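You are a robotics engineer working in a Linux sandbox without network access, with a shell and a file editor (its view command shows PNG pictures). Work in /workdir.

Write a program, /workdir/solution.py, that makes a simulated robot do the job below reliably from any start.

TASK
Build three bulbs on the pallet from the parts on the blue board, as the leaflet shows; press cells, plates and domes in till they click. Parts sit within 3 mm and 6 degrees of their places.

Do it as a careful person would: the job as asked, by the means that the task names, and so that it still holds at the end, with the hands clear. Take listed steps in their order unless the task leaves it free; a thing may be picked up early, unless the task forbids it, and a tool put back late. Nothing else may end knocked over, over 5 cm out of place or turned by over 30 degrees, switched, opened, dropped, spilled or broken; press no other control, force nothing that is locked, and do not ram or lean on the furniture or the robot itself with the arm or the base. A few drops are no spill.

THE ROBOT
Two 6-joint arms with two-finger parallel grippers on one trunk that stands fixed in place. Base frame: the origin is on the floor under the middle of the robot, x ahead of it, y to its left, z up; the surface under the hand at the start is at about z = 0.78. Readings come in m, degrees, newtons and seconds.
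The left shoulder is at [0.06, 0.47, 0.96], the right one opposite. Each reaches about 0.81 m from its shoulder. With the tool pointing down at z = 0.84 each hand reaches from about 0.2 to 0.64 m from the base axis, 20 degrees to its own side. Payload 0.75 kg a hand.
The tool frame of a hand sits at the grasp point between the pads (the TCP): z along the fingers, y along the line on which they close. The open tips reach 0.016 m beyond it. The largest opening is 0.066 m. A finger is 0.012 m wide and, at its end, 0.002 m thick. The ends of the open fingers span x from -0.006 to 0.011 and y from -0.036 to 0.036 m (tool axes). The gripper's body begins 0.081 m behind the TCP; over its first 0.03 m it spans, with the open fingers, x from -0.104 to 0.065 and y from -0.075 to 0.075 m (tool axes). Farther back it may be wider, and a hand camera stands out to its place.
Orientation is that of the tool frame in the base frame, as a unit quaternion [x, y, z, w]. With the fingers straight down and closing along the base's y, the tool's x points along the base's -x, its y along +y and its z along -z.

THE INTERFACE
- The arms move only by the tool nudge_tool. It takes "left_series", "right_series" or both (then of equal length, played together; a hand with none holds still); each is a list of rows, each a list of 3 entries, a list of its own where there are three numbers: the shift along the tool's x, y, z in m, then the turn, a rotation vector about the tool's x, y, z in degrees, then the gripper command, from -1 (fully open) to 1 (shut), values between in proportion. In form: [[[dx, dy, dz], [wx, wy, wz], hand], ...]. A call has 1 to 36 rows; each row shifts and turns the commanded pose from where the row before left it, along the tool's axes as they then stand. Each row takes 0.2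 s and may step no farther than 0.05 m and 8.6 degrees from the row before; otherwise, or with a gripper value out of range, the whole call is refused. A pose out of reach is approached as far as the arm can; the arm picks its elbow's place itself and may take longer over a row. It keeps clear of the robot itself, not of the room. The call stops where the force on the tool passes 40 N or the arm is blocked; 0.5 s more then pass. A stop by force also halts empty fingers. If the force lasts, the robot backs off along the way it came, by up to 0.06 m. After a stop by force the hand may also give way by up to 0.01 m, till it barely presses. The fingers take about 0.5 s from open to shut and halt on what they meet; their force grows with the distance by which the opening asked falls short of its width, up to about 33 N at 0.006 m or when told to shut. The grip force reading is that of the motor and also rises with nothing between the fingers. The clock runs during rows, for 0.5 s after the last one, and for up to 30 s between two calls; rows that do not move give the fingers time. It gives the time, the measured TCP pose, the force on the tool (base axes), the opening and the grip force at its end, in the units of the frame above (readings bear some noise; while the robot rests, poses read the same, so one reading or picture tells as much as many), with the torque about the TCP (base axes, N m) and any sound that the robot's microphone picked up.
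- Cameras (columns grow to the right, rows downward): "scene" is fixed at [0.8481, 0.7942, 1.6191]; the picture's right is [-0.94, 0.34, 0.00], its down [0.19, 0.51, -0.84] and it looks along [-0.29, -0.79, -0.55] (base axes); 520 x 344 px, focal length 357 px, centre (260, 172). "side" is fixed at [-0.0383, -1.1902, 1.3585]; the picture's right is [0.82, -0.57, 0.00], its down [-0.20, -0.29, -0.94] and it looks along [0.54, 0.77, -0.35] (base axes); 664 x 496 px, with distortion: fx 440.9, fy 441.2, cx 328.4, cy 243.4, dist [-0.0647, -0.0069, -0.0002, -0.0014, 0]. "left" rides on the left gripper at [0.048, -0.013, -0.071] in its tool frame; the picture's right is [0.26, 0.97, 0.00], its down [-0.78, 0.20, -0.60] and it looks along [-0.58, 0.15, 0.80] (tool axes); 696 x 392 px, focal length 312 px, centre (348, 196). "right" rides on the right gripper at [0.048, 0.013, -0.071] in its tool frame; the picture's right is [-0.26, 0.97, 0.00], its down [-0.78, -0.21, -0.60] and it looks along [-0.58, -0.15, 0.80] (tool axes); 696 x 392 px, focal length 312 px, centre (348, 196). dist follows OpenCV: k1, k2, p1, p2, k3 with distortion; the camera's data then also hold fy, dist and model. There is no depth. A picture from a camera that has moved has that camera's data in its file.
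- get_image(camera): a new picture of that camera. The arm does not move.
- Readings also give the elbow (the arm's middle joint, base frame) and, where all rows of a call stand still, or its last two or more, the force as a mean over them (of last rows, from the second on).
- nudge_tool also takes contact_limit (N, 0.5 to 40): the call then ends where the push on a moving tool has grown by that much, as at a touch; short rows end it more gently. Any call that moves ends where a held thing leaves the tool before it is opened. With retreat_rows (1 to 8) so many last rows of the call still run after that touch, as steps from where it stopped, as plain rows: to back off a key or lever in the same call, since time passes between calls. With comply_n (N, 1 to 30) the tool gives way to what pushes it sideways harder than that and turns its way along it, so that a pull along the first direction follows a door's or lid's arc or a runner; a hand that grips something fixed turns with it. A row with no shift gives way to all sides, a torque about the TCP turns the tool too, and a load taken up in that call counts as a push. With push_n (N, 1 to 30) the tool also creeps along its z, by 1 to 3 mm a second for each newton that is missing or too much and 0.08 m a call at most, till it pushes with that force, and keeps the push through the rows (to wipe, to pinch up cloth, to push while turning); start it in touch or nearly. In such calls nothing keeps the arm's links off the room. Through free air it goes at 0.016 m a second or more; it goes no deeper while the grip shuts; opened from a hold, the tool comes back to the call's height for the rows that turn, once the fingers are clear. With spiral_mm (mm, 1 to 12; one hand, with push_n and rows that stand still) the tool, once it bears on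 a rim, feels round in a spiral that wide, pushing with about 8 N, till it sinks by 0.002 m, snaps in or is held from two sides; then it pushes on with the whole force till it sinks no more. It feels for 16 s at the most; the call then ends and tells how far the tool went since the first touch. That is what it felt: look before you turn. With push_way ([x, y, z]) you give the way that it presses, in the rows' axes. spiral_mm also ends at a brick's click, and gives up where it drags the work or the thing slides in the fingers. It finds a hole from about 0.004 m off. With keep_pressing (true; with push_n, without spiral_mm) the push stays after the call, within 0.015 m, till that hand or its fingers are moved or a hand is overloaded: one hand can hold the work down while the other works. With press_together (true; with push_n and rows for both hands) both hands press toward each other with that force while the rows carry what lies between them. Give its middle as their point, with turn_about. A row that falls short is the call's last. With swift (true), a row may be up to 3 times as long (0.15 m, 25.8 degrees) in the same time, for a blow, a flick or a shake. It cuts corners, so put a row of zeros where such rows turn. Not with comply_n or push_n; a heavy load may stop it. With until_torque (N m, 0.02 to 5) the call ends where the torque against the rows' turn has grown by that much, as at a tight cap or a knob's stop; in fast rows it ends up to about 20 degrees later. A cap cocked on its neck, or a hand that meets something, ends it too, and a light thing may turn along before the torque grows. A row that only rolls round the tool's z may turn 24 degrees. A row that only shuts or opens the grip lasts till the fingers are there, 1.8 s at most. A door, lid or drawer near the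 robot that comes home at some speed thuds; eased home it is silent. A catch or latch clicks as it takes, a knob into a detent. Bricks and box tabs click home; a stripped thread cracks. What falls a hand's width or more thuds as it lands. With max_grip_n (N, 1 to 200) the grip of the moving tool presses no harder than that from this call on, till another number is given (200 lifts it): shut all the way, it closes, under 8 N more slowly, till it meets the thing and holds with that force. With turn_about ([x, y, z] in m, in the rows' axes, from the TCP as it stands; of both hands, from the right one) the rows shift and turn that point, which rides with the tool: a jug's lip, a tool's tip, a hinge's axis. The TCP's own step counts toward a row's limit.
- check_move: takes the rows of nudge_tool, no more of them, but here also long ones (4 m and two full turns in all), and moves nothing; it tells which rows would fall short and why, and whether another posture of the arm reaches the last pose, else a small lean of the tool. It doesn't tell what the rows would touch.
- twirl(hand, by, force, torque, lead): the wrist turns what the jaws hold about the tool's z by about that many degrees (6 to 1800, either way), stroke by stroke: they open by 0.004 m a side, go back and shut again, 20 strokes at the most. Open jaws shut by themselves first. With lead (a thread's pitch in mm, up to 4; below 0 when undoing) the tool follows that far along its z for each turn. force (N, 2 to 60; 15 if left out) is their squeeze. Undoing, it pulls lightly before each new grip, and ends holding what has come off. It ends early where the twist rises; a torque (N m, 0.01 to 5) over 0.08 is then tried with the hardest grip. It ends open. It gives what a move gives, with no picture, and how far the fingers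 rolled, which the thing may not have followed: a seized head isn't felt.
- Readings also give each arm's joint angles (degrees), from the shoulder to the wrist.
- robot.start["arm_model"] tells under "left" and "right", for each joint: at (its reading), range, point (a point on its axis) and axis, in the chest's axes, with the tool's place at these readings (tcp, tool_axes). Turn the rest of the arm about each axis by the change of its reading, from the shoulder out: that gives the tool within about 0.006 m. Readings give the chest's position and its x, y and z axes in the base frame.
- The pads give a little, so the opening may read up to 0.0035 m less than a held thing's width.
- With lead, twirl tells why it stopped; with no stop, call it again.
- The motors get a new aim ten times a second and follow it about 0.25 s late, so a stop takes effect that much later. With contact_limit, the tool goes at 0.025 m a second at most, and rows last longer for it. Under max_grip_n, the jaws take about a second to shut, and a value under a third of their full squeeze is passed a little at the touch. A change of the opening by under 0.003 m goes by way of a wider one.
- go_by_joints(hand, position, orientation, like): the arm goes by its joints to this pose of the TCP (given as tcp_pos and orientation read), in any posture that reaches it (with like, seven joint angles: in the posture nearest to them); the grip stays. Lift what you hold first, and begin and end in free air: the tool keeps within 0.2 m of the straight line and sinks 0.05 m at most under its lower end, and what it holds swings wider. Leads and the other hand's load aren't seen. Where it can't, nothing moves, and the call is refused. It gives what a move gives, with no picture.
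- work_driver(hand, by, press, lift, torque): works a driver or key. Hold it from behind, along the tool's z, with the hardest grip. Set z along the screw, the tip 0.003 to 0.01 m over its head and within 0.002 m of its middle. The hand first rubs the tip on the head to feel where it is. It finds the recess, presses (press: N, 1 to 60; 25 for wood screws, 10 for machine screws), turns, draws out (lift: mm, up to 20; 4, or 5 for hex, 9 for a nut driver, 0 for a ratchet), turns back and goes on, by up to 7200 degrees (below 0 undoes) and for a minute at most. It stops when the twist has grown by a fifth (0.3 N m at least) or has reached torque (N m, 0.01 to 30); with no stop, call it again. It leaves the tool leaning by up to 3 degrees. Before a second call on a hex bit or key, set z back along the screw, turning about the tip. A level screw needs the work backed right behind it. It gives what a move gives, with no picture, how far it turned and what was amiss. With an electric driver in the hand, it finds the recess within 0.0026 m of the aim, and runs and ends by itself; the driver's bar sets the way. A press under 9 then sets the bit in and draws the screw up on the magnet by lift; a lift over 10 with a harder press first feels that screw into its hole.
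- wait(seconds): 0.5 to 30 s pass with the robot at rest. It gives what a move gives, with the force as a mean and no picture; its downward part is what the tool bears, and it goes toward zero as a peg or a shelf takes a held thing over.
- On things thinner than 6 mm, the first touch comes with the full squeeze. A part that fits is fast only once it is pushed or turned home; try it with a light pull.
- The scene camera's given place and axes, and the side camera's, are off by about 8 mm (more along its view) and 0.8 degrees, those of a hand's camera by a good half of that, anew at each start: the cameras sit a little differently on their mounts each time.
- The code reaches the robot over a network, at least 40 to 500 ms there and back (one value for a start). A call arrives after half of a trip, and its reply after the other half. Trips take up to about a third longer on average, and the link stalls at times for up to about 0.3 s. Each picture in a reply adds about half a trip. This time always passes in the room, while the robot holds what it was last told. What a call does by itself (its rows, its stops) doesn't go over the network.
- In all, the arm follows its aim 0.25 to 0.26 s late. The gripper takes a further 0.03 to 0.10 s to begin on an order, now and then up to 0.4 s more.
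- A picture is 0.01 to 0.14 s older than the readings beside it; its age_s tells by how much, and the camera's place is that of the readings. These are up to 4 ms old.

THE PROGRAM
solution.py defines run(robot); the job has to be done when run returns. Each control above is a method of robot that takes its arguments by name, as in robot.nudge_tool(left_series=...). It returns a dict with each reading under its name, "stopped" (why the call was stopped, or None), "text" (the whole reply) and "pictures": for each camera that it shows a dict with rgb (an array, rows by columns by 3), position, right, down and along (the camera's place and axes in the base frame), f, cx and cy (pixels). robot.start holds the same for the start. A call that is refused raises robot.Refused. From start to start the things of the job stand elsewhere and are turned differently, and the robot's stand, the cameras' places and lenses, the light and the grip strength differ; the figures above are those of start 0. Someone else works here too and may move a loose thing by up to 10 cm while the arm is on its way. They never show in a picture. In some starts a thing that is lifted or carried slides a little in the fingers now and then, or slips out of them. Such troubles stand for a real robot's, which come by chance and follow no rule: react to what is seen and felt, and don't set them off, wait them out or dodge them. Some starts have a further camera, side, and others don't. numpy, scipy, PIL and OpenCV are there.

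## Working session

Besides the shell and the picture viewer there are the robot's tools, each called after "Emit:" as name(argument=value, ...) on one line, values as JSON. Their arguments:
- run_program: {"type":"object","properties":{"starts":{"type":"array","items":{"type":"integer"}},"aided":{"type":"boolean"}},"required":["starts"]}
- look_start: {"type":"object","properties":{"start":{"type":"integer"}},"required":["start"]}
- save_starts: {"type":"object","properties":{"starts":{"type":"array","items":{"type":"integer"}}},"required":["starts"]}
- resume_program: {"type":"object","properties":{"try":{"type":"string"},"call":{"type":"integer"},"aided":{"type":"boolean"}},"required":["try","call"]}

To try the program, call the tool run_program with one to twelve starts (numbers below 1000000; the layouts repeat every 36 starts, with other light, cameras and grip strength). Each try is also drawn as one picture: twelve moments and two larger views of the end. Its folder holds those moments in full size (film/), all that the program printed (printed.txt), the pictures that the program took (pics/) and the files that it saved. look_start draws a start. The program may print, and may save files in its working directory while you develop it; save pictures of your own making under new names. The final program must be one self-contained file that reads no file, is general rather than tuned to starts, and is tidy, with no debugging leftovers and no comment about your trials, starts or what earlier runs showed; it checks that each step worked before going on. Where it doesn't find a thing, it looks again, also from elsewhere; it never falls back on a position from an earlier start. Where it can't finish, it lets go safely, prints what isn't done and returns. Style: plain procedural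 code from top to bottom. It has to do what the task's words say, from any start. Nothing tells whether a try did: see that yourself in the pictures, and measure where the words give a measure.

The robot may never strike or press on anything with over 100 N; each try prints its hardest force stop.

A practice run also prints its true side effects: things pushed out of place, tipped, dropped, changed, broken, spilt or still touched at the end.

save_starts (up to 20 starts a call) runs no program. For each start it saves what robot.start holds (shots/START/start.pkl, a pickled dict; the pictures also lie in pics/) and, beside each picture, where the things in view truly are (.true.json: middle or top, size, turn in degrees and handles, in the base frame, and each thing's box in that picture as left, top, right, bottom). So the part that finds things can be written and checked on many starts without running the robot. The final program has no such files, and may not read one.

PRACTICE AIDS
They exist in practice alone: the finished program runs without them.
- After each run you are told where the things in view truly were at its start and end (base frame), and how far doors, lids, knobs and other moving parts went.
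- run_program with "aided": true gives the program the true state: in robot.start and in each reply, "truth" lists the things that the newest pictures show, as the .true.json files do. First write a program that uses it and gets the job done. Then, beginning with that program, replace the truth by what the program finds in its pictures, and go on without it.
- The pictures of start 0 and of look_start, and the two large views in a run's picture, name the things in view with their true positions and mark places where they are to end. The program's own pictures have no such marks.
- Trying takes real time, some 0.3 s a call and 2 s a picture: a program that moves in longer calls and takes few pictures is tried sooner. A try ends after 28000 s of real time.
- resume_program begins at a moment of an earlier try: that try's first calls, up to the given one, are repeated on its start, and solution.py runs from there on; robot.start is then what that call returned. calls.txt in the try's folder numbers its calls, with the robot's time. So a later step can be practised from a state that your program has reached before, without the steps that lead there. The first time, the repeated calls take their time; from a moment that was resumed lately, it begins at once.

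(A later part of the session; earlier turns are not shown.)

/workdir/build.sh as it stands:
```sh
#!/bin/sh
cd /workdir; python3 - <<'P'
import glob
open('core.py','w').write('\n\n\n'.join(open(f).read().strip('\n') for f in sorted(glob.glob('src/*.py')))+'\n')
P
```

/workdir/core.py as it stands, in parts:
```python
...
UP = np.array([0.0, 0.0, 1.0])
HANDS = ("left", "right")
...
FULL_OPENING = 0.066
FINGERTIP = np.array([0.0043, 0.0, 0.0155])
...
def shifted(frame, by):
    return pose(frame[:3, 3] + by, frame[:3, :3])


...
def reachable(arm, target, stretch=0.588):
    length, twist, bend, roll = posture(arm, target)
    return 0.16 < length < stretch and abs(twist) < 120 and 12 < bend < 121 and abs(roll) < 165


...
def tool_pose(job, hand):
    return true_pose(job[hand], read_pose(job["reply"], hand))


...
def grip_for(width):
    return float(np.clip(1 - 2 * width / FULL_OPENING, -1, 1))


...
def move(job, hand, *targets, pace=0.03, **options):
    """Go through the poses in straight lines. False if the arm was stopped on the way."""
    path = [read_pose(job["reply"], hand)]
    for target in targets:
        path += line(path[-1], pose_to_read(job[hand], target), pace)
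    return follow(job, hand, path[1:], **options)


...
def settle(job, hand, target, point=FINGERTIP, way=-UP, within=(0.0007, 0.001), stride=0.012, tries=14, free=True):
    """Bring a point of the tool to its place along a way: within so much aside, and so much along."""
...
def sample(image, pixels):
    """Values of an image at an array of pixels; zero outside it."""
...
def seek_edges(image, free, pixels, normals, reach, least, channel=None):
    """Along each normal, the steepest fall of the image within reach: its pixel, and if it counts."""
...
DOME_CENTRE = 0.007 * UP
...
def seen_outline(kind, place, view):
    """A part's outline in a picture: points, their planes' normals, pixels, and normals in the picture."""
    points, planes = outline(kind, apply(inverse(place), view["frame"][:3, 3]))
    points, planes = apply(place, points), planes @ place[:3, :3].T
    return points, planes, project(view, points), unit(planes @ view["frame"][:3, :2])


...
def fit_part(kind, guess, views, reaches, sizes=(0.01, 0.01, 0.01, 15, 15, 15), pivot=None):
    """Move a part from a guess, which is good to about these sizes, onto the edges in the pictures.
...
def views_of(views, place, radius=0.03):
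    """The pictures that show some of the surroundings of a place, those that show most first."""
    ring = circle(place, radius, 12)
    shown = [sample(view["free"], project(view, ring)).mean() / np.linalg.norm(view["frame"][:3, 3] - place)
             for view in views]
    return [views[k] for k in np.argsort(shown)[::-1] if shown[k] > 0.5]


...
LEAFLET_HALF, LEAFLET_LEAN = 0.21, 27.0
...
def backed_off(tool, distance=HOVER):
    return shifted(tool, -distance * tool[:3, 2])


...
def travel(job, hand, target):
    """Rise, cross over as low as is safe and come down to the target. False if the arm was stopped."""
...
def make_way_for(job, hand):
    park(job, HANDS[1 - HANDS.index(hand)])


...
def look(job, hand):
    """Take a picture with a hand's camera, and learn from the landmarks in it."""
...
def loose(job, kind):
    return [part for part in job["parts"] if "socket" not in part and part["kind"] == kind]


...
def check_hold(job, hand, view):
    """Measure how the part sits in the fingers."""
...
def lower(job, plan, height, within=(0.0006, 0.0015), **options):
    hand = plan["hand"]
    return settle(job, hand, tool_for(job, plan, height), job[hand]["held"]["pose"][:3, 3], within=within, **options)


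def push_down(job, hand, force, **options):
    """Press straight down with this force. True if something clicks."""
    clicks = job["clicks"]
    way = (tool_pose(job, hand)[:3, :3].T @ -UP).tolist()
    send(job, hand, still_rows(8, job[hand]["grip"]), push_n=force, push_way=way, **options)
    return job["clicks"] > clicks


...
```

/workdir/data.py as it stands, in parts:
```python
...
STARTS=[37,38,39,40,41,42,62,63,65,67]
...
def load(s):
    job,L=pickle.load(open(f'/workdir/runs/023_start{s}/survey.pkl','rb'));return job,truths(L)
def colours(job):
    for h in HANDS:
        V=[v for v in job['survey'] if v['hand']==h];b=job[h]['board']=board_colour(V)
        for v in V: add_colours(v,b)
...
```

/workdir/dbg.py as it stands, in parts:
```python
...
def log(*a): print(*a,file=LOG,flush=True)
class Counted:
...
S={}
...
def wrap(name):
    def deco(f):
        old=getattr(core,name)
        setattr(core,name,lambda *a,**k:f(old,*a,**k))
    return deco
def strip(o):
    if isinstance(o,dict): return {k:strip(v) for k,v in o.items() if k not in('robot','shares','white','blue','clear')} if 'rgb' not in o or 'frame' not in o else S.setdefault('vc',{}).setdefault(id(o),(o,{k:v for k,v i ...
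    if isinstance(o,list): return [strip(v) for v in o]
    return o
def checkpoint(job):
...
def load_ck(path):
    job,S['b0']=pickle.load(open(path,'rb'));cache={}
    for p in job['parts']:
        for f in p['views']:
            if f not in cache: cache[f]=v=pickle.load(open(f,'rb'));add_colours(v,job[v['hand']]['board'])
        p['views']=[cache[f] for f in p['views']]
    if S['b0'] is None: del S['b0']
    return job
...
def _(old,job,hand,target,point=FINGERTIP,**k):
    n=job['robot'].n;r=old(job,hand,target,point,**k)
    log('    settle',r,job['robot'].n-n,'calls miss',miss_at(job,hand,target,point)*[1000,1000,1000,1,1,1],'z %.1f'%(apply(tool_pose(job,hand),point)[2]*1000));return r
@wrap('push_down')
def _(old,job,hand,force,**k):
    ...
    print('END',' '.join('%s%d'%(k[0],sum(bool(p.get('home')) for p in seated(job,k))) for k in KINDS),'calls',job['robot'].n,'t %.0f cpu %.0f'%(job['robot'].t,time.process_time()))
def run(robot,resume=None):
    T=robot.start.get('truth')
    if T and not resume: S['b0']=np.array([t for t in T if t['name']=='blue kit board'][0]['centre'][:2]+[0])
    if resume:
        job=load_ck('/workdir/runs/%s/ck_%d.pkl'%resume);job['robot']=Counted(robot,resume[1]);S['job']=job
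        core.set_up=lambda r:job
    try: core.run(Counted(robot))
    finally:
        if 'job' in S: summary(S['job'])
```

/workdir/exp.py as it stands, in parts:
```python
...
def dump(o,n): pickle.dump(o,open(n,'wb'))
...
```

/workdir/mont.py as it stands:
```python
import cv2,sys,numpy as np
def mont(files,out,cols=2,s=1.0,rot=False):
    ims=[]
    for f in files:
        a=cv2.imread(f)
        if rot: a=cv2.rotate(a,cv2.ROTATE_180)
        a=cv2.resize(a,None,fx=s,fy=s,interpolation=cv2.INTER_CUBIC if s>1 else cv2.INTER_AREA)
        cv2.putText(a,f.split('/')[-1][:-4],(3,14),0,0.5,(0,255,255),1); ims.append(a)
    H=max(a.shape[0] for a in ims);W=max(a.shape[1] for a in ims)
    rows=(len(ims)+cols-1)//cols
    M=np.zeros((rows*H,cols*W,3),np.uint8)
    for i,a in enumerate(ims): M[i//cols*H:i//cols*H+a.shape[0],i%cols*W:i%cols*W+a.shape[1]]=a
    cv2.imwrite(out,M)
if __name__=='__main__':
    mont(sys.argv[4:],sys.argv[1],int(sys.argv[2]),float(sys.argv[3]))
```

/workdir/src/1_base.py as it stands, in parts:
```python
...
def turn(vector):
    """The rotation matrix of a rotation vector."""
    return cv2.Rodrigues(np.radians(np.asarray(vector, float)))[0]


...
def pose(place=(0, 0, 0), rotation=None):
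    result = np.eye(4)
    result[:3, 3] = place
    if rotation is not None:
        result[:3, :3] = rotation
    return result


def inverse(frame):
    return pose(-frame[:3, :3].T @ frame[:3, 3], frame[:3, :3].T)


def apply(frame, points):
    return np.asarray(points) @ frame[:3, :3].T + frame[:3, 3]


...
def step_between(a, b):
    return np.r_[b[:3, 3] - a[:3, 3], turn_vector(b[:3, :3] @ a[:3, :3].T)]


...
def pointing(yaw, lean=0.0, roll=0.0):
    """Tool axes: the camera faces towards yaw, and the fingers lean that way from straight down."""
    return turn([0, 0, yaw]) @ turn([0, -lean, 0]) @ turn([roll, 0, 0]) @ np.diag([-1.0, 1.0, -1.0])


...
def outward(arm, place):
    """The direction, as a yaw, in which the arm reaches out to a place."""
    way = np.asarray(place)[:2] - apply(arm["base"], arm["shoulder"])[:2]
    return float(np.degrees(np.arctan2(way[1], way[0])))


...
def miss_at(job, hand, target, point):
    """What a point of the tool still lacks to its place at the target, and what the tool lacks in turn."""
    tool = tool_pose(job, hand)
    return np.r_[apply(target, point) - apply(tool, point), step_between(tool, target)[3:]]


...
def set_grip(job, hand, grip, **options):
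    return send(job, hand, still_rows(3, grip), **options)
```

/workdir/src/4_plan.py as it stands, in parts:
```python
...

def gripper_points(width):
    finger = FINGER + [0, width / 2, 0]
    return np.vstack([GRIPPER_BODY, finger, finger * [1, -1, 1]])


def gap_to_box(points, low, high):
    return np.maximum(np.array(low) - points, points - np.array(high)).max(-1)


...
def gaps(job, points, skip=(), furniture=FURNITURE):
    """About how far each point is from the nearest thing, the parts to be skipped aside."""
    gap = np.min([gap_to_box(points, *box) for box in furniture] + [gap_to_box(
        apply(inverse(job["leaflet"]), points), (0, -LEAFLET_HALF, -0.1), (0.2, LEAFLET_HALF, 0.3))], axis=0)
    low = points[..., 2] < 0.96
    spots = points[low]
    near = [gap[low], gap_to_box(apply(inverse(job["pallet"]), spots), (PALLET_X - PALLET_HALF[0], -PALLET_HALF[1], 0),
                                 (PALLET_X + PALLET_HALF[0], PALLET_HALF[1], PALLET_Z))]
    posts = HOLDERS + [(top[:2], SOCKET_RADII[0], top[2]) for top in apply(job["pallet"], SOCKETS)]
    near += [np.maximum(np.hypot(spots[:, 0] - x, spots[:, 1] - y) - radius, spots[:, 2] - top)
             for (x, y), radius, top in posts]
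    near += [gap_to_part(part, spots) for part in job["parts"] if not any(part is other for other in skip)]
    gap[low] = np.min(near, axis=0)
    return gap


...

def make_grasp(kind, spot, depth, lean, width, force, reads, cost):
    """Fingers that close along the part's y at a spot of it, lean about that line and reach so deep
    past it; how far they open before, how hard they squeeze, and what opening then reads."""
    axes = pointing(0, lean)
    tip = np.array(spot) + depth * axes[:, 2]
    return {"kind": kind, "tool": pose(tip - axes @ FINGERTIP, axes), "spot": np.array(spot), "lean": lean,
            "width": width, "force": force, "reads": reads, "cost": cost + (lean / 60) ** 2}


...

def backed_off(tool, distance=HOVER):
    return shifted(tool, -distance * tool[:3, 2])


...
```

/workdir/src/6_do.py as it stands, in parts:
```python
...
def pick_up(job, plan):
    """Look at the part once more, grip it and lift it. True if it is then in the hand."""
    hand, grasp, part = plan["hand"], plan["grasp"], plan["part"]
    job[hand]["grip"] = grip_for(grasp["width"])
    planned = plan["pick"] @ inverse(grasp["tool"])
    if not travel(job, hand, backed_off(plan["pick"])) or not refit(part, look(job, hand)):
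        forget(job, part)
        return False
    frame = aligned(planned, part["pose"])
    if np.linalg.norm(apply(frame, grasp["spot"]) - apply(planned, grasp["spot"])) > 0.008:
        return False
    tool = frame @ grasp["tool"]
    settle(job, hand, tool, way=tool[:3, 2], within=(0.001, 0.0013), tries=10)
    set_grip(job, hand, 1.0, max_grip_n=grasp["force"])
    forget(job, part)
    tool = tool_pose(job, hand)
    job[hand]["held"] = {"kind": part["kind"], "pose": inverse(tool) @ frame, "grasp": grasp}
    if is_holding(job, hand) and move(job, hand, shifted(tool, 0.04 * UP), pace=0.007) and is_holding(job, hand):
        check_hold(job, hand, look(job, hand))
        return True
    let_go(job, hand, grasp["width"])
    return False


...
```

```bash
cd /workdir && python - <<'E'
p='src/4_plan.py';s=open(p).read()
old=s[s.index('def make_grasp'):s.index('def backed_off')]
new='''def make_grasp(kind, spot, depth, lean, width, grip, force, reads, cost=0.0):
    """Fingers that move along the part's y at a spot of it, lean about that line and reach so deep past
    it; their opening before, the grip that takes hold and its force, and what opening then reads."""
    axes = pointing(0, lean)
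    tip = np.array(spot) + depth * axes[:, 2]
    return {"kind": kind, "tool": pose(tip - axes @ FINGERTIP, axes), "spot": np.array(spot), "lean": lean,
            "width": width, "grip": grip, "force": force, "reads": reads, "cost": cost + (lean / 60) ** 2}


# A housing is held by fingers spread inside its mouth, or by its neck; a plate by its capacitor.
GRASPS = ([make_grasp("housing", (0.00033 * lean, 0, 0.057), 0, lean, 0.002, -1, 200, (0.03, 0.049))
           for lean in (-20, -10, 0, 10, 20, 30)]
          + [make_grasp("housing", (0, 0, 0.042), 0.002, lean, 0.064, 1, 20, (0.036, 0.056)) for lean in (65, 75, 90)]
          + [make_grasp("cell", (0, 0, 0.06), 0.003, lean, 0.036, 1, 200, (0.015, 0.027))
             for lean in (-75, -60, -45, -30, -15, 0, 15, 30, 45, 60, 75)]
          + [make_grasp("plate", (0, 0, 0.0088), 0.003, lean, 0.026, 1, 200, (0.007, 0.013))
             for lean in (-30, -15, 0, 15, 30, 45)]
          + [make_grasp("dome", DOME_CENTRE, -0.008, lean, FULL_OPENING, 1, 15, (0.052, 0.0652))
             for lean in (-30, -15, 0, 15, 30, 45)]
          + [make_grasp("press", (0, 0, 0.004 * abs(np.sin(np.radians(lean)))), 0, lean, 0, 1, 200, ())
             for lean in (-30, -15, 0, 15, 30, 42, 52)])


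'''
s=s.replace(old,new)
s=s.replace('''def gripper_points''','''# The slab that the robot's arms stand on, in the robot's frame.
SLAB = ((-9, -0.6, 0), (0.195, 0.6, 0.84))


def gripper_points''').replace('''0.87))]


# The slab''','''0.87))]
# The slab''')
s=s.replace('''    gap = np.min([gap_to_box(points, *box) for box in furniture] + [gap_to_box(
        apply(inverse(job["leaflet"]), points), (0, -LEAFLET_HALF, -0.1), (0.2, LEAFLET_HALF, 0.3))], axis=0)
''','''    gap = np.min([gap_to_box(points, *box) for box in furniture] + [
        gap_to_box(apply(inverse(job["leaflet"]), points), (0, -LEAFLET_HALF, -0.1), (0.2, LEAFLET_HALF, 0.3)),
        gap_to_box(apply(inverse(job["left"]["base"]), points), *SLAB)], axis=0)
''')
open(p,'w').write(s)
p='src/6_do.py';s=open(p).read()
s=s.replace('set_grip(job, hand, 1.0, max_grip_n=grasp["force"])','set_grip(job, hand, grasp["grip"], max_grip_n=grasp["force"])')
open(p,'w').write(s)
p='dbg.py';s=open(p).read()
s=s.replace('''    n=job['robot'].n;r=old(job,hand,target,point,**k)
''','''    n=job['robot'].n;S['trace']=[miss_at(job,hand,target,point)];r=old(job,hand,target,point,**k)
    R=turn([0,0,outward(job[hand],target[:3,3])]);log('    trace',' '.join('%.1f,%.1f,%.1f'%tuple(m[:3]@R*1000) for m in S['trace']))
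''')
s=s.replace('''@wrap('push_down')''','''@wrap('advance')
def _(old,job,hand,target,point,*a,**k):
    r=old(job,hand,target,point,*a,**k);S.setdefault('trace',[]).append(miss_at(job,hand,target,point));return r
@wrap('push_down')''')
s=s.replace("def run(robot,resume=None):","def run(robot,resume=None,steps=None):\n    if steps:\n        st=core.step;c=iter(range(99));core.step=lambda job:st(job) if next(c)<steps else checkpoint(job) or log('STOP call',job['robot'].n)")
open(p,'w').write(s)
E
./build.sh; cat > solution.py <<'E'
import sys
sys.path.insert(0,'/workdir')
import dbg
def run(robot): dbg.run(robot,('024_start0',44),3)
E
```

```text
(no output)
```

Emit:
resume_program(try="024_start0", call=44, aided=true)

```text
start 0: the program ran to its end; ended at 213 s after 81 calls; force stops 0; side effects: none; picture: runs/026_start0/film.png
truly, at the start (base frame, m): white housing middle [0.437, 0.06, 0.824], turned -90.0 degrees; white housing middle [0.55, 0.288, 0.816], turned -24.0 degrees; white housing middle [0.281, 0.158, 0.824], turned -33.0 degrees; wired cell middle [0.337, 0.035, 0.825], turned -16.0 degrees; light plate middle [0.273, -0.126, 0.795], turned 72.0 degrees; opal dome middle [0.437, -0.36, 0.815], turned -90.0 degrees; wired cell middle [0.285, 0.066, 0.825], turned -5.0 degrees; light plate middle [0.296, -0.277, 0.804], turned 16.0 degrees; opal dome middle [0.457, -0.531, 0.809], turned -35.0 degrees; wired cell middle [0.347, -0.08, 0.825], turned 59.0 degrees; light plate middle [0.305, -0.375, 0.804], turned 50.0 degrees; opal dome middle [0.293, -0.568, 0.8], turned 93.0 degrees; bulb pallet middle [0.433, -0.15, 0.816], turned -90.0 degrees; blue kit board middle [0.375, -0.15, 0.796], turned -90.0 degrees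; bulb leaflet middle [0.612, -0.159, 0.913], turned -91.0 degrees
truly, at the end (base frame, m): white housing middle [0.429, -0.245, 0.856], turned -136.0 degrees; white housing middle [0.432, -0.055, 0.849], turned -101.0 degrees; white housing middle [0.433, -0.151, 0.849], turned -92.0 degrees; wired cell middle [0.337, 0.035, 0.825], turned -16.0 degrees; light plate middle [0.273, -0.126, 0.795], turned 72.0 degrees; opal dome middle [0.437, -0.36, 0.815], turned -90.0 degrees; wired cell middle [0.285, 0.066, 0.825], turned -5.0 degrees; light plate middle [0.296, -0.277, 0.804], turned 16.0 degrees; opal dome middle [0.457, -0.531, 0.809], turned -35.0 degrees; wired cell middle [0.347, -0.08, 0.825], turned 59.0 degrees; light plate middle [0.305, -0.375, 0.804], turned 50.0 degrees; opal dome middle [0.293, -0.568, 0.8], turned 93.0 degrees; battery middle [0.288, -0.78, 0.793], turned -4.0 degrees; driver board middle [0.362, -0.782, 0.786], turned to -0.0 degrees (shut 0.0, open 170.0); green press button middle [0.646, -0.491, 0.857], slid to -0.0 (shut 0.0, open 0.005); driver board middle [0.309, -0.8, 0.786], turned to -0.0 degrees (shut 0.0, open 170.0)
truly, parts that move: driver board turns from 0 (shut) to 170 (open) degrees: -0 at the start, -0 to -0 on the way, -0 at the end; green press button slides from 0 (shut) to 5 (open) mm: -0 at the start, -0 to -0 on the way, -0 at the end; driver board turns from 0 (shut) to 170 (open) degrees: -0 at the start, -0 to -0 on the way, -0 at the end
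END h3 c0 p0 d0 calls 125 t 213 cpu 5
```

```bash
cd /workdir && cut -c1-260 runs/026*/log.txt | grep -v "look pic"
```

```text
STEP call 44 t 0 cpu 1
  PLAN left housing w2 lean 30 cost 3.5 from [174.3 438.0 780.5] t0 to 0 wrist [455.9  33.1  38.4 -65.4] [561.4  -4.3  48.1   8.5]
    refit housing True merit 0.89 moved [ 0.0  0.1 -0.1 -0.1  0.1  0.0] foot [174.3 438.1 780.4] err [-0.7  0.1  0.4] tilt 0.1/0 foot 780
    trace 19.1,23.7,-35.9 14.1,13.6,-27.5 10.6,7.1,-18.2 4.6,2.9,-8.0 0.4,0.9,-2.7 -0.9,0.4,-0.6 -1.0,-0.1,-0.5 -0.8,-0.3,-0.6 -0.5,-0.4,-0.4
    settle True 8 calls miss [-0.6 -0.3 -0.4 -0.6 -0.2 -0.4] z 837.8
    grip 37.8
    hold merit 0.69 seen 149 open 37.8 moved [ 1.8  1.5 -0.4  0.9 -1.0 -0.0] err [ 0.5  0.4 -0.0] tilt 0.9/1 foot 817
  picked True
    hold merit 0.57 seen 150 open 38.1 moved [-0.1 -0.5 -0.2 -0.6 -0.0 -0.0] err [ 0.5 -0.1  0.1] tilt 1.0/1 foot 873
    trace -1.4,2.9,-48.6 0.4,-4.3,-29.8 2.8,-4.4,-13.6 0.5,0.1,-3.7 0.1,0.0,-1.2
    settle True 4 calls miss [ 0.0 -0.0 -1.2  0.0  0.1 -0.1] z 827.2
    trace 0.1,0.0,-13.2 0.7,0.6,-0.5
    settle True 1 calls miss [ 0.9 -0.2 -0.5  0.1  0.2  0.1] z 814.5
    refit housing True merit 0.82 moved [ 0.5 -0.7  0.2 -0.7 -0.7 -0.0] foot [ 58.5  94.3 813.2] err [ 1.1 -0.2  0.1] tilt 0.9/0 foot 813
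STEP call 68 t 116 cpu 3
  PLAN right housing w2 lean 30 cost 5.2 from [-94.2 307.7 788.6] t0 to 1 wrist [579.6   3.4  50.7  -6.3] [421.2 -28.0  34.1  52.0]
    refit housing True merit 0.92 moved [ 0.1  0.3  0.0  0.3 -0.1 -0.0] foot [-94.1 308.1 788.6] err [-0.0 -0.0  0.6] tilt 0.2/0 foot 788
    trace 23.5,-12.2,-36.1 15.0,-3.8,-24.8 7.6,-0.8,-15.2 1.4,1.0,-5.4 1.0,1.0,-0.3 0.3,0.6,-0.5
    settle True 5 calls miss [-0.5  0.5 -0.5  0.7 -0.0  0.1] z 846.2
    grip 38.4
    hold merit 0.90 seen 151 open 38.4 moved [ 0.5  2.5  0.3  0.7 -0.2 -0.0] err [ 0.2  0.7 -0.0] tilt 0.7/0 foot 826
  picked True
    hold merit 0.52 seen 154 open 39.0 moved [ 0.3  0.2 -0.1  0.2 -0.4 -0.0] err [ 0.3 -0.0  0.8] tilt 1.5/1 foot 866
    trace 0.8,2.5,-42.5 -0.6,0.3,-31.7 -0.5,0.8,-18.0 0.8,0.8,-6.4 0.4,1.0,-2.2 -0.2,0.4,0.1
    settle True 5 calls miss [-0.4  0.2  0.1 -0.9  0.8 -0.4] z 825.9
    trace -0.2,0.4,-11.9 -1.7,0.5,-7.6 0.3,0.5,-0.5
    settle True 2 calls miss [-0.1  0.5 -0.5 -0.8  0.5  0.6] z 814.5
    refit housing True merit 0.76 moved [ 0.2 -0.5  0.7  0.2 -0.2 -0.0] foot [ 58.2  -0.5 813.7] err [0.0 0.3 0.6] tilt 0.3/0 foot 813
STEP call 91 t 161 cpu 4
  PLAN right housing w2 lean 30 cost 5.9 from [ 62.2 210.2 788.6] t0 to 2 wrist [564.0  -8.0  46.6  15.5] [372.2 -35.1  33.6  65.8]
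    refit housing True merit 0.97 moved [ 0.3  0.0 -0.5  0.1 -0.1  0.0] foot [ 62.4 210.2 788.2] err [0.3 0.1 0.1] tilt 0.3/0 foot 788
    trace 21.9,-10.0,-36.4 16.8,-2.7,-26.0 8.0,0.8,-16.9 3.2,0.9,-5.5 0.9,1.3,-0.4 -0.1,0.2,-0.6
    settle True 5 calls miss [-0.2  0.0 -0.6  0.3 -0.6  0.1] z 845.8
    grip 38.7
    hold merit 0.61 seen 149 open 38.7 moved [1.1 1.6 0.7 0.3 0.3 0.0] err [-0.4  0.1  0.4] tilt 0.5/1 foot 827
  picked True
    hold merit 0.57 seen 150 open 39.3 moved [ 0.2  0.3 -0.1 -0.0  0.1  0.0] err [-0.0 -0.2  0.4] tilt 0.8/1 foot 867
    trace 1.3,-2.4,-42.2 0.9,0.0,-31.4 1.2,1.0,-19.1 0.4,2.7,-6.6 0.6,3.3,-2.2 0.8,-0.7,0.8 1.7,-0.7,2.2 0.7,0.4,0.9 -0.2,1.0,0.3 -1.7,-0.1,-0.4 -1.1,0.3,-0.0 0.0,-1.9,0.1 -1.1,-0.0,-0.7 -1.2,-0.1,-0.8 -1.4,-0.2,-0.9
    settle False 14 calls miss [-1.0 -1.0 -0.9 -0.4  0.4 -0.3] z 826.9
    trace -1.4,-0.2,-12.9 -0.7,0.7,-9.2 -1.0,1.0,-9.1 -1.3,1.1,-9.1 -1.6,1.3,-9.2
    settle False 4 calls miss [-2.1  0.2 -9.2 -0.1  0.9  0.5] z 823.2
    refit housing False merit 0.00 moved [0.0 0.0 0.0 0.0 0.0 0.0] foot [ 58.0 -95.0 813.0] err [ 4.0 -0.0 -7.0] tilt 0.0/12 foot 811
STOP call 124
```

```bash
cd /workdir && cat > solution.py <<'E'
import sys
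sys.path.insert(0,'/workdir')
import dbg,core
from core import *
from dbg import log
def put_in(job,plan):
    hand=plan['hand'];T=plan['target']['pose']
    for off,k in (((2.2,0),dict(spiral_mm=4)),((-2.2,0),dict(spiral_mm=4)),((0,2.5),dict(spiral_mm=4)),((0,-2.5),dict(spiral_mm=4)),((0,0),{})):
        plan['target']['pose']=shifted(T,[off[0]/1000,off[1]/1000,0]);log('TRY',off)
        lower(job,plan,.825,within=(.001,.002),tries=7)
        if k:
            t=job['robot'].t;core.push_down(job,hand,3,**k);log('   ',job['robot'].t-t,job['reply']['text'][:230].replace('\n',' '))
            log('    foot',((tool_pose(job,hand)@job[hand]['held']['pose'])[:3,3]-T[:3,3])*1000)
            move(job,hand,shifted(tool_pose(job,hand),.035*UP),pace=.008);core.check_hold(job,hand,core.look(job,hand))
    core.push_down(job,hand,3,spiral_mm=4)
core.put_in=put_in
def run(robot): dbg.run(robot,('026_start0',91),1)
E
```

```text
(no output)
```

Emit:
resume_program(try="026_start0", call=91, aided=true)

```text
start 0: the program ran to its end; ended at 283 s after 54 calls; force stops 0; side effects: none; picture: runs/027_start0/film.png
truly, at the start (base frame, m): white housing middle [0.437, 0.06, 0.824], turned -90.0 degrees; white housing middle [0.55, 0.288, 0.816], turned -24.0 degrees; white housing middle [0.281, 0.158, 0.824], turned -33.0 degrees; wired cell middle [0.337, 0.035, 0.825], turned -16.0 degrees; light plate middle [0.273, -0.126, 0.795], turned 72.0 degrees; opal dome middle [0.437, -0.36, 0.815], turned -90.0 degrees; wired cell middle [0.285, 0.066, 0.825], turned -5.0 degrees; light plate middle [0.296, -0.277, 0.804], turned 16.0 degrees; opal dome middle [0.457, -0.531, 0.809], turned -35.0 degrees; wired cell middle [0.347, -0.08, 0.825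], turned 59.0 degrees; light plate middle [0.305, -0.375, 0.804], turned 50.0 degrees; opal dome middle [0.293, -0.568, 0.8], turned 93.0 degrees; bulb pallet middle [0.433, -0.15, 0.816], turned -90.0 degrees; blue kit board middle [0.375, -0.15, 0.796], turned -90.0 degrees; bulb leaflet middle [0.612, -0.159, 0.913], turned -91.0 degrees
truly, at the end (base frame, m): white housing middle [0.433, -0.246, 0.849], turned -135.0 degrees; white housing middle [0.433, -0.055, 0.849], turned -101.0 degrees; white housing middle [0.433, -0.151, 0.849], turned -93.0 degrees; wired cell middle [0.337, 0.035, 0.825], turned -16.0 degrees; light plate middle [0.273, -0.126, 0.795], turned 72.0 degrees; opal dome middle [0.437, -0.36, 0.815], turned -90.0 degrees; wired cell middle [0.285, 0.066, 0.825], turned -5.0 degrees; light plate middle [0.296, -0.277, 0.804], turned 16.0 degrees; opal dome middle [0.457, -0.532, 0.809], turned -35.0 degrees; wired cell middle [0.347, -0.08, 0.825], turned 59.0 degrees; light plate middle [0.305, -0.375, 0.804], turned 50.0 degrees; opal dome middle [0.293, -0.568, 0.8], turned 93.0 degrees; battery middle [0.288, -0.78, 0.793], turned -4.0 degrees; green press button middle [0.646, -0.491, 0.857], slid to -0.0 (shut 0.0, open 0.005); driver board middle [0.362, -0.782, 0.786], turned to -0.0 degrees (shut 0.0, open 170.0); driver board middle [0.309, -0.8, 0.786], turned to -0.0 degrees (shut 0.0, open 170.0)
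truly, parts that move: driver board turns from 0 (shut) to 170 (open) degrees: -0 at the start, -0 to -0 on the way, -0 at the end; green press button slides from 0 (shut) to 5 (open) mm: -0 at the start, -0 to -0 on the way, -0 at the end; driver board turns from 0 (shut) to 170 (open) degrees: -0 at the start, -0 to -0 on the way, -0 at the end
END h3 c0 p0 d0 calls 145 t 283 cpu 2
```

```bash
cd /workdir && cut -c1-260 runs/027*/log.txt | grep -v "look pic"
```

```text
STEP call 91 t 0 cpu 1
  PLAN right housing w2 lean 30 cost 5.9 from [ 62.2 210.2 788.6] t0 to 2 wrist [564.0  -8.0  46.6  15.5] [372.2 -35.1  33.6  65.8]
    refit housing True merit 0.98 moved [ 0.3 -0.0 -0.3  0.1 -0.1  0.0] foot [ 62.4 210.2 788.4] err [0.3 0.1 0.3] tilt 0.3/0 foot 788
    trace 22.1,-7.3,-35.0 16.1,-3.4,-25.0 7.9,-0.4,-16.5 2.3,1.0,-5.4 0.5,1.2,-0.6 0.6,1.1,-0.6 -0.1,0.1,0.3
    settle True 6 calls miss [-0.1 -0.0  0.3  0.5 -0.3 -0.1] z 845.1
    grip 36.9
    hold merit 0.81 seen 146 open 37.2 moved [ 0.2  2.0  0.4  0.1 -0.7 -0.0] err [0.2 0.1 0.9] tilt 1.3/1 foot 826
  picked True
    hold merit 0.60 seen 150 open 37.5 moved [ 0.2  0.1 -0.1  0.1 -0.4 -0.0] err [-0.0  0.3  0.7] tilt 1.2/1 foot 869
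TRY (2.2, 0)
    trace 2.7,-0.5,-45.9 0.4,1.4,-31.3 -0.0,1.5,-19.3 -0.4,1.7,-7.9 -0.3,0.5,-0.8
    settle True 4 calls miss [-0.5  0.2 -0.8 -0.7  0.8  0.2] z 825.8
      call 109 nudge_tool {'push_n': 3, 'spiral_mm': 4} stopped: stopped in row 8 (right hand): it sank and bears again, or is held from two sides; the commanded pose is now the measured one heard: None
    push 3 {'spiral_mm': 4} False went [ -3.0   0.3 -10.2] z 815.6 F [0.5, 0.0, 0.4]
    11.099999999999994 t: 202.1 left_tcp_pos: [0.2553, 0.4556, 1.0787] left_orientation: [-0.032, 0.999, -0.001, -0.002] left_ft_force: [0.2, -0.6, -0.3] left_mean force: [0.19, -0.12, -0.02] left_torque: [0.0, -0.03, -0.03] left_opening: 0.0012 left_fi
    foot [-0.3  0.0  2.6]
    hold merit 0.50 seen 158 open 38.4 moved [ 2.1  0.1 -0.7  0.0 -1.5 -0.0] err [ 0.1 -0.6  0.6] tilt 2.4/2 foot 847
TRY (-2.2, 0)
    trace -1.8,2.2,-23.8 -1.6,1.9,-13.9 -0.6,1.3,-2.3 -0.7,1.2,-0.4 0.4,0.6,-0.2
    settle True 4 calls miss [-0.0  0.7 -0.2 -0.7  1.1 -0.2] z 825.2
    push 3 {'spiral_mm': 4} False went [ 2.8 -0.3 -9.1] z 816.1 F [-1.1, 4.5, 4.1]
    18.30000000000001 t: 227.3 left_tcp_pos: [0.2553, 0.4557, 1.0787] left_orientation: [-0.033, 0.999, -0.001, -0.001] left_ft_force: [0.2, -0.3, 0.1] left_mean force: [0.14, -0.04, 0.01] left_torque: [0.04, 0.02, 0.0] left_opening: 0.0012 left_finger
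    foot [ 0.6 -1.0  3.1]
    hold merit 0.65 seen 160 open 40.5 moved [ 2.1  1.2 -1.8  1.0 -0.8 -0.0] err [-0.1 -0.4  0.5] tilt 2.1/2 foot 839
TRY (0, 2.5)
    trace 4.9,7.2,-15.8 2.0,5.9,-7.9 1.7,4.8,-0.6 0.5,1.9,1.2 1.0,1.5,2.4 1.1,0.5,0.8 0.6,0.5,0.6 0.6,-0.6,0.6
    settle False 7 calls miss [ 0.8 -0.1  0.6 -1.7  1.3 -1.2] z 824.4
      call 126 nudge_tool {'push_n': 3, 'spiral_mm': 4} stopped: stopped in row 8 (right hand): it sank and bears again, or is held from two sides; the commanded pose is now the measured one heard: None
    push 3 {'spiral_mm': 4} False went [ 2.7 -2.2 -8.3] z 816.1 F [-0.7, 0.1, 1.5]
    11.0 t: 247.9 left_tcp_pos: [0.2553, 0.4557, 1.0788] left_orientation: [-0.033, 0.999, -0.001, -0.001] left_ft_force: [-0.4, 0.7, 0.3] left_mean force: [0.09, 0.02, 0.0] left_torque: [-0.03, 0.0, -0.01] left_opening: 0.0012 left_finger
    foot [1.9 0.4 3.1]
    hold merit 0.32 seen 156 open 43.5 moved [0.0 0.0 0.0 0.0 0.0 0.0] err [0.2 3.4 2.8] tilt 5.6/0 foot 854
TRY (0, -2.5)
    trace -8.9,-14.1,-33.4 -6.1,-2.7,-22.8 -3.2,0.9,-13.4 -4.4,-1.6,-4.8 -3.5,-3.3,-2.3 -2.1,-3.6,-2.2 -1.4,-0.9,-1.8 -1.9,-0.7,-2.0
    settle False 7 calls miss [-1.2 -1.6 -2.0 -1.0  2.3 -0.2] z 827.0
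      call 136 nudge_tool {'push_n': 3, 'spiral_mm': 4} stopped: stopped in row 8 (right hand): it sank and bears again, or is held from two sides; the commanded pose is now the measured one heard: None
    push 3 {'spiral_mm': 4} False went [ 1.4  1.4 -7.0] z 820.0 F [-0.3, -0.6, 0.9]
    8.600000000000023 t: 267.1 left_tcp_pos: [0.2553, 0.4557, 1.0788] left_orientation: [-0.033, 0.999, -0.001, -0.001] left_ft_force: [-0.1, -0.3, 0.1] left_mean force: [0.12, -0.01, 0.02] left_torque: [-0.04, 0.01, -0.01] left_opening: 0.0012 left_fi
    foot [2.6 0.5 7.0]
    hold merit 0.57 seen 168 open 47.1 moved [ 1.6  0.8 -5.6  0.8 -0.2 -0.0] err [0.3 0.3 0.7] tilt 0.7/1 foot 839
TRY (0, 0)
    trace 5.4,6.1,-15.1 -0.1,3.8,-6.7 -0.6,0.1,0.3
    settle True 2 calls miss [-0.5 -0.2  0.3 -0.4 -0.5 -0.0] z 824.7
      call 141 nudge_tool {'push_n': 3, 'spiral_mm': 4} stopped: stopped in row 8 (right hand): it sank and bears again, or is held from two sides; the commanded pose is now the measured one heard: None
    push 3 {'spiral_mm': 4} False went [ 1.5 -0.4 -9.2] z 815.6 F [-1.2, -0.5, 0.4]
    refit housing True merit 0.95 moved [ 1.4 -0.8  0.3  0.1 -1.1 -0.0] foot [ 59.4 -95.8 813.3] err [0.7 0.1 0.3] tilt 1.1/0 foot 813
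STOP call 144
```

```bash
cd /workdir
cat > t.py <<'E'
from data import *
E=[]
for s in STARTS:
    job,T=load(s);colours(job);V=job['survey']
    for t in T:
        if t['kind']=='cell' and t['tilt']<3:
            VV=views_of(V,t['c'])
            if len(VV)<2: continue
            p=fit_part('cell',pose(t['c']-UP*.037),VV,(8,5,3,2,2),(.003,.003,.0002,.1,.1,.1))
            q=fit_part('cell',p['pose'],VV,(3,2,2))
            e=(t['c']-p['pose'][:3,3])@turn([0,0,t['yaw']]);E.append(np.r_[e*1000,step_between(p['pose'],q['pose'])[[2,3,4]]*[1000,1,1]])
E=np.array(E);print(E.mean(0),E.std(0))
E
python t.py; ls runs/024_start0/pics | tail -18 | tr '\n' ' '
```

```text
[ 1.1166  0.0215 36.6724  1.0605  0.1044 -0.0702] [0.3796 0.4643 0.3072 0.2911 0.4711 0.1788]
230_right.json 230_right.png 232_right.json 232_right.png 243_right.json 243_right.png 245_right.json 245_right.png 262_right.json 262_right.png 275_right.json 275_right.png 284_right.json 284_right.png 286_right.json 286_right.png 298_right.json 298_right.png 
```

```bash
cd /workdir && python mont.py v/a.png 2 1.3 runs/024_start0/pics/{243,245,284,286}_right.png
```

```text
(no output)
```

View /workdir/v/a.png

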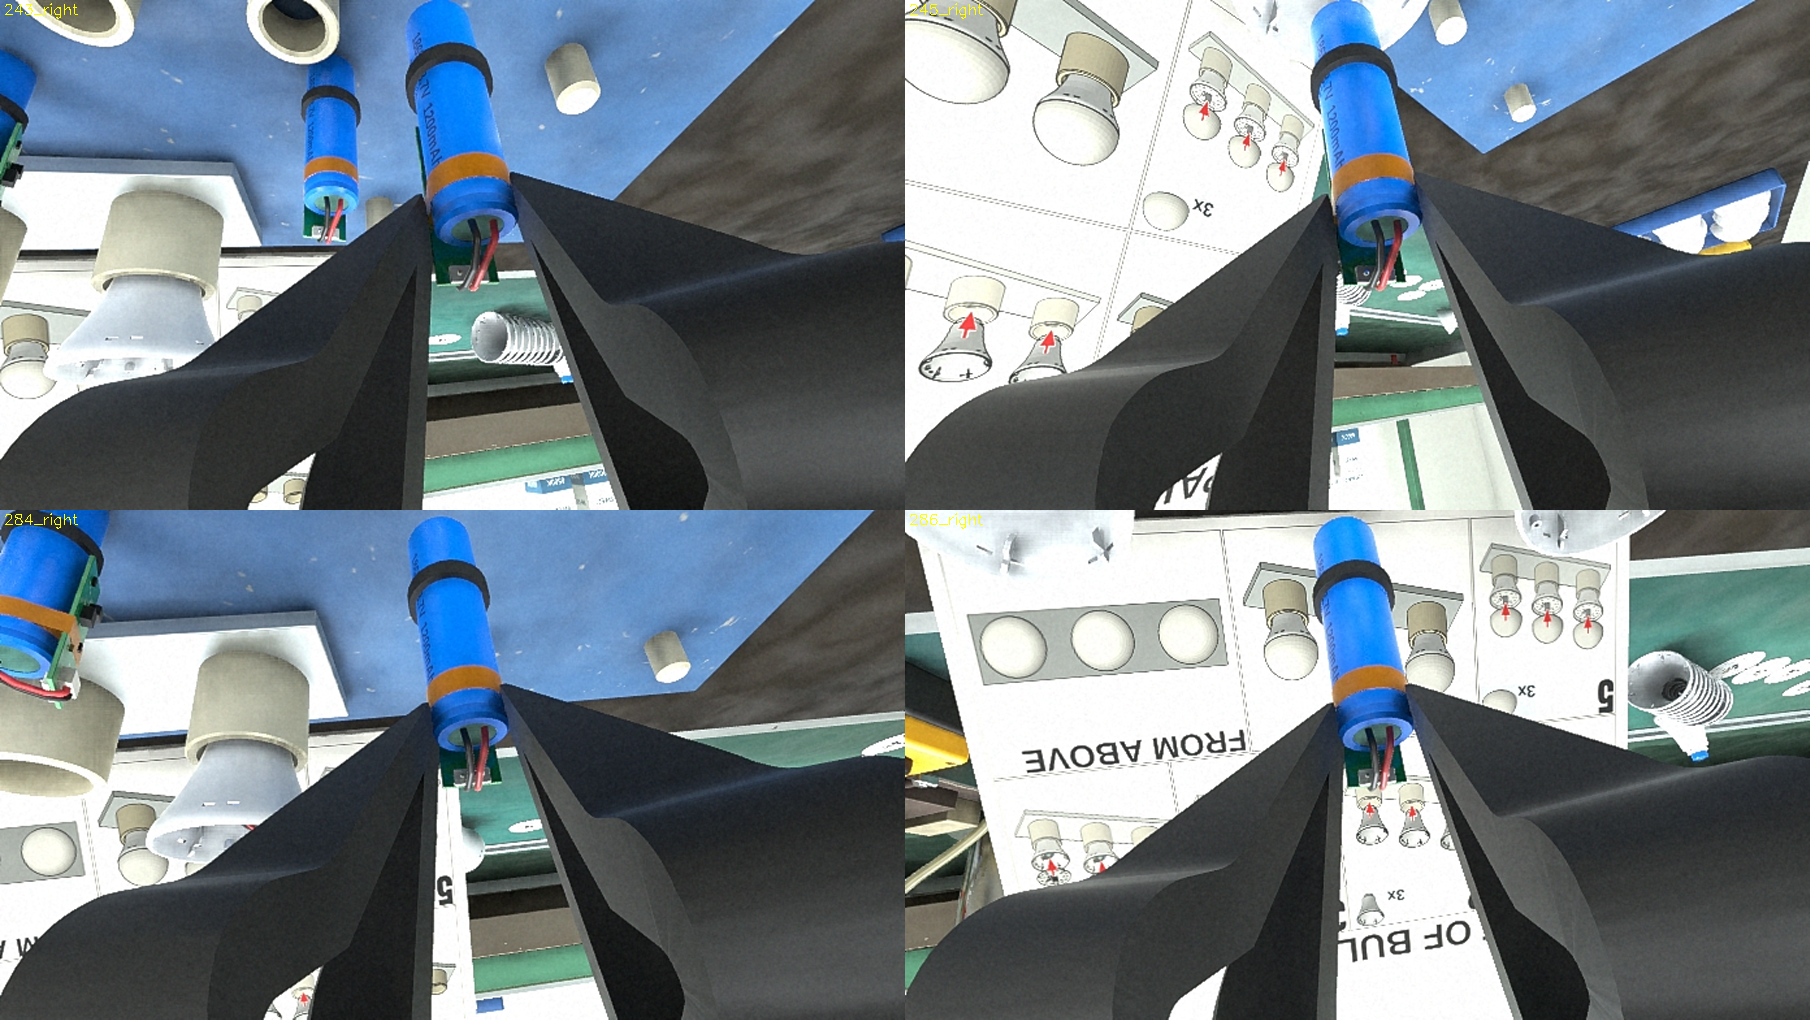

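```bash
cd /workdir && cat > t.py <<'E'
from data import *
import collections
rows=collections.defaultdict(list)
for s in STARTS:
    job,T=load(s);colours(job);V=job['survey']
    for t in T:
        if t['kind']=='cell' and t['tilt']<3:
            VV=views_of(V,t['c'])
            if len(VV)<3: continue
            z=.788 if t['c'][2]>.822 else .78
            P=fit_part('cell',pose([*t['c'][:2],z]),VV,(8,5,3,2,2),(.003,.003,.00001,.01,.01,.01))['pose']
            for v in VV[:5]:
                pts,pl,px,n=seen_outline('cell',P,v);ok=(sample(v['free'],px+3*n)*sample(v['free'],px-3*n))>0
                e,f=seek_edges(v['blue'],v['free'],px,n,3,.15);d=((e-px)*n).sum(1)*((pts-v['frame'][:3,3])@v['frame'][:3,2])/v['f']*1000
                L=pts-P[:3,3];r=np.hypot(L[:,0],L[:,1]);nr=(pl[:,:2]*L[:,:2]).sum(1)/r
                for k in np.where(ok&f)[0]:
                    h=round(L[k,2]*1000,1);key=(h,round(r[k]*1000,1)) if h in(0,.6,18.2,18.3,22.4,22.5,50.1,56.8,63.8,64.6) else ('side',int(h//16))
                    rows[key].append((nr[k],pl[k,2],d[k]))
for k in sorted(rows,key=str):
    a=np.array(rows[k]);w=np.ones(len(a))
    for _ in range(10):
        A=a[:,:2]*w[:,None];x=np.linalg.solve(A.T@a[:,:2]+np.eye(2)*.5,A.T@a[:,2]);r=a[:,2]-a[:,:2]@x;w=1/(1+(r/.3)**2)
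    print(k,len(a),'dr,dz',x.round(2),'mean n',a[:,:2].mean(0).round(2),'med d %.2f'%np.median(a[:,2]),'mad %.2f'%np.median(abs(r)))
E
python t.py
```

```text
('side', 0) 323 dr,dz [0.05 0.  ] mean n [ 1. -0.] med d 0.07 mad 0.34
('side', 1) 84 dr,dz [-0.02  0.  ] mean n [1. 0.] med d 0.04 mad 0.37
('side', 2) 423 dr,dz [0.01 0.  ] mean n [1. 0.] med d -0.01 mad 1.01
('side', 3) 237 dr,dz [-0.16 -0.  ] mean n [1. 0.] med d -0.15 mad 0.41
(np.float64(0.0), np.float64(8.9)) 233 dr,dz [-0.19  0.87] mean n [ 0.82 -0.56] med d -0.69 mad 0.36
(np.float64(0.6), np.float64(9.2)) 693 dr,dz [0.02 0.41] mean n [ 0.97 -0.23] med d -0.10 mad 0.35
(np.float64(18.3), np.float64(10.7)) 535 dr,dz [0.12 1.54] mean n [-0.89  0.43] med d 0.59 mad 0.37
(np.float64(22.5), np.float64(9.0)) 575 dr,dz [0.21 1.9 ] mean n [ 0.9  -0.39] med d -0.54 mad 0.28
(np.float64(50.1), np.float64(9.3)) 635 dr,dz [0.34 0.76] mean n [-0.89  0.42] med d -0.15 mad 0.56
(np.float64(56.8), np.float64(9.0)) 666 dr,dz [-0.36 -0.04] mean n [ 0.89 -0.42] med d -0.26 mad 0.40
(np.float64(63.8), np.float64(9.2)) 874 dr,dz [-0.09  1.16] mean n [0.92 0.33] med d 0.26 mad 0.40
(np.float64(64.6), np.float64(8.2)) 1 dr,dz [0.08 0.1 ] mean n [0.61 0.79] med d 1.43 mad 1.30
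```

```bash
cd /workdir && cat > solution.py <<'E'
import sys,pickle
sys.path.insert(0,'/workdir')
import dbg,core
from core import *
from dbg import log
def run(robot):
    job=dbg.load_ck('/workdir/runs/027_start0/ck_144.pkl');job['robot']=dbg.Counted(robot,144);dbg.S['job']=job
    out=[]
    C=sorted(loose(job,'cell'),key=lambda p:p['pose'][1,3])
    for hand,part,leans in (('right',C[0],(0,15,30,45)),('right',C[1],(30,45)),('left',C[2],(-15,0,15,30)),('left',C[1],(0,25))):
        make_way_for(job,hand);arm=job[hand];arm['grip']=grip_for(.04)
        for k,lean in enumerate(leans):
            g=make_grasp('cell',(0,0,.074),0,lean,.036,1,200,())
            tool=pose([*part['pose'][:2,3],.788],turn([0,0,outward(arm,part['pose'][:3,3])+25*(-1)**k]))@g['tool']
            if not reachable(arm,tool): continue
            travel(job,hand,backed_off(tool,.045));out.append(core.look(job,hand))
            core.settle(job,hand,backed_off(tool,.004),way=tool[:3,2],within=(.003,.003),tries=5);out.append(core.look(job,hand))
    pickle.dump(([dbg.strip(v) for v in out],[p['pose'] for p in C],{h:job[h]['board'] for h in HANDS}),open('close.pkl','wb'))
E
```

```text
(no output)
```

Emit:
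resume_program(try="027_start0", call=144, aided=true)

```text
start 0: the program ran to its end; ended at 411 s after 84 calls; force stops 0; side effects: none; picture: runs/028_start0/film.png
truly, at the start (base frame, m): white housing middle [0.437, 0.06, 0.824], turned -90.0 degrees; white housing middle [0.55, 0.288, 0.816], turned -24.0 degrees; white housing middle [0.281, 0.158, 0.824], turned -33.0 degrees; wired cell middle [0.337, 0.035, 0.825], turned -16.0 degrees; light plate middle [0.273, -0.126, 0.795], turned 72.0 degrees; opal dome middle [0.437, -0.36, 0.815], turned -90.0 degrees; wired cell middle [0.285, 0.066, 0.825], turned -5.0 degrees; light plate middle [0.296, -0.277, 0.804], turned 16.0 degrees; opal dome middle [0.457, -0.531, 0.809], turned -35.0 degrees; wired cell middle [0.347, -0.08, 0.825], turned 59.0 degrees; light plate middle [0.305, -0.375, 0.804], turned 50.0 degrees; opal dome middle [0.293, -0.568, 0.8], turned 93.0 degrees; bulb pallet middle [0.433, -0.15, 0.816], turned -90.0 degrees; blue kit board middle [0.375, -0.15, 0.796], turned -90.0 degrees; bulb leaflet middle [0.612, -0.159, 0.913], turned -91.0 degrees
truly, at the end (base frame, m): white housing middle [0.433, -0.246, 0.849], turned -135.0 degrees; white housing middle [0.433, -0.055, 0.849], turned -101.0 degrees; white housing middle [0.433, -0.151, 0.849], turned -93.0 degrees; wired cell middle [0.337, 0.035, 0.825], turned -16.0 degrees; light plate middle [0.273, -0.126, 0.795], turned 72.0 degrees; opal dome middle [0.437, -0.36, 0.815], turned -90.0 degrees; wired cell middle [0.285, 0.066, 0.825], turned -5.0 degrees; light plate middle [0.296, -0.277, 0.804], turned 16.0 degrees; opal dome middle [0.457, -0.532, 0.809], turned -35.0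 degrees; wired cell middle [0.347, -0.08, 0.825], turned 59.0 degrees; light plate middle [0.305, -0.375, 0.804], turned 50.0 degrees; opal dome middle [0.293, -0.568, 0.8], turned 93.0 degrees; bulb pallet middle [0.433, -0.151, 0.816], turned -90.0 degrees; blue kit board middle [0.375, -0.15, 0.796], turned -90.0 degrees; bulb leaflet middle [0.612, -0.159, 0.913], turned -91.0 degrees; battery middle [0.288, -0.78, 0.793], turned -4.0 degrees
truly, parts that move: green press button slides from 0 (shut) to 5 (open) mm: -0 at the start, -0 to -0 on the way, -0 at the end; driver board turns from 0 (shut) to 170 (open) degrees: -0 at the start, -0 to -0 on the way, -0 at the end; driver board turns from 0 (shut) to 170 (open) degrees: -0 at the start, -0 to -0 on the way, -0 at the end
```

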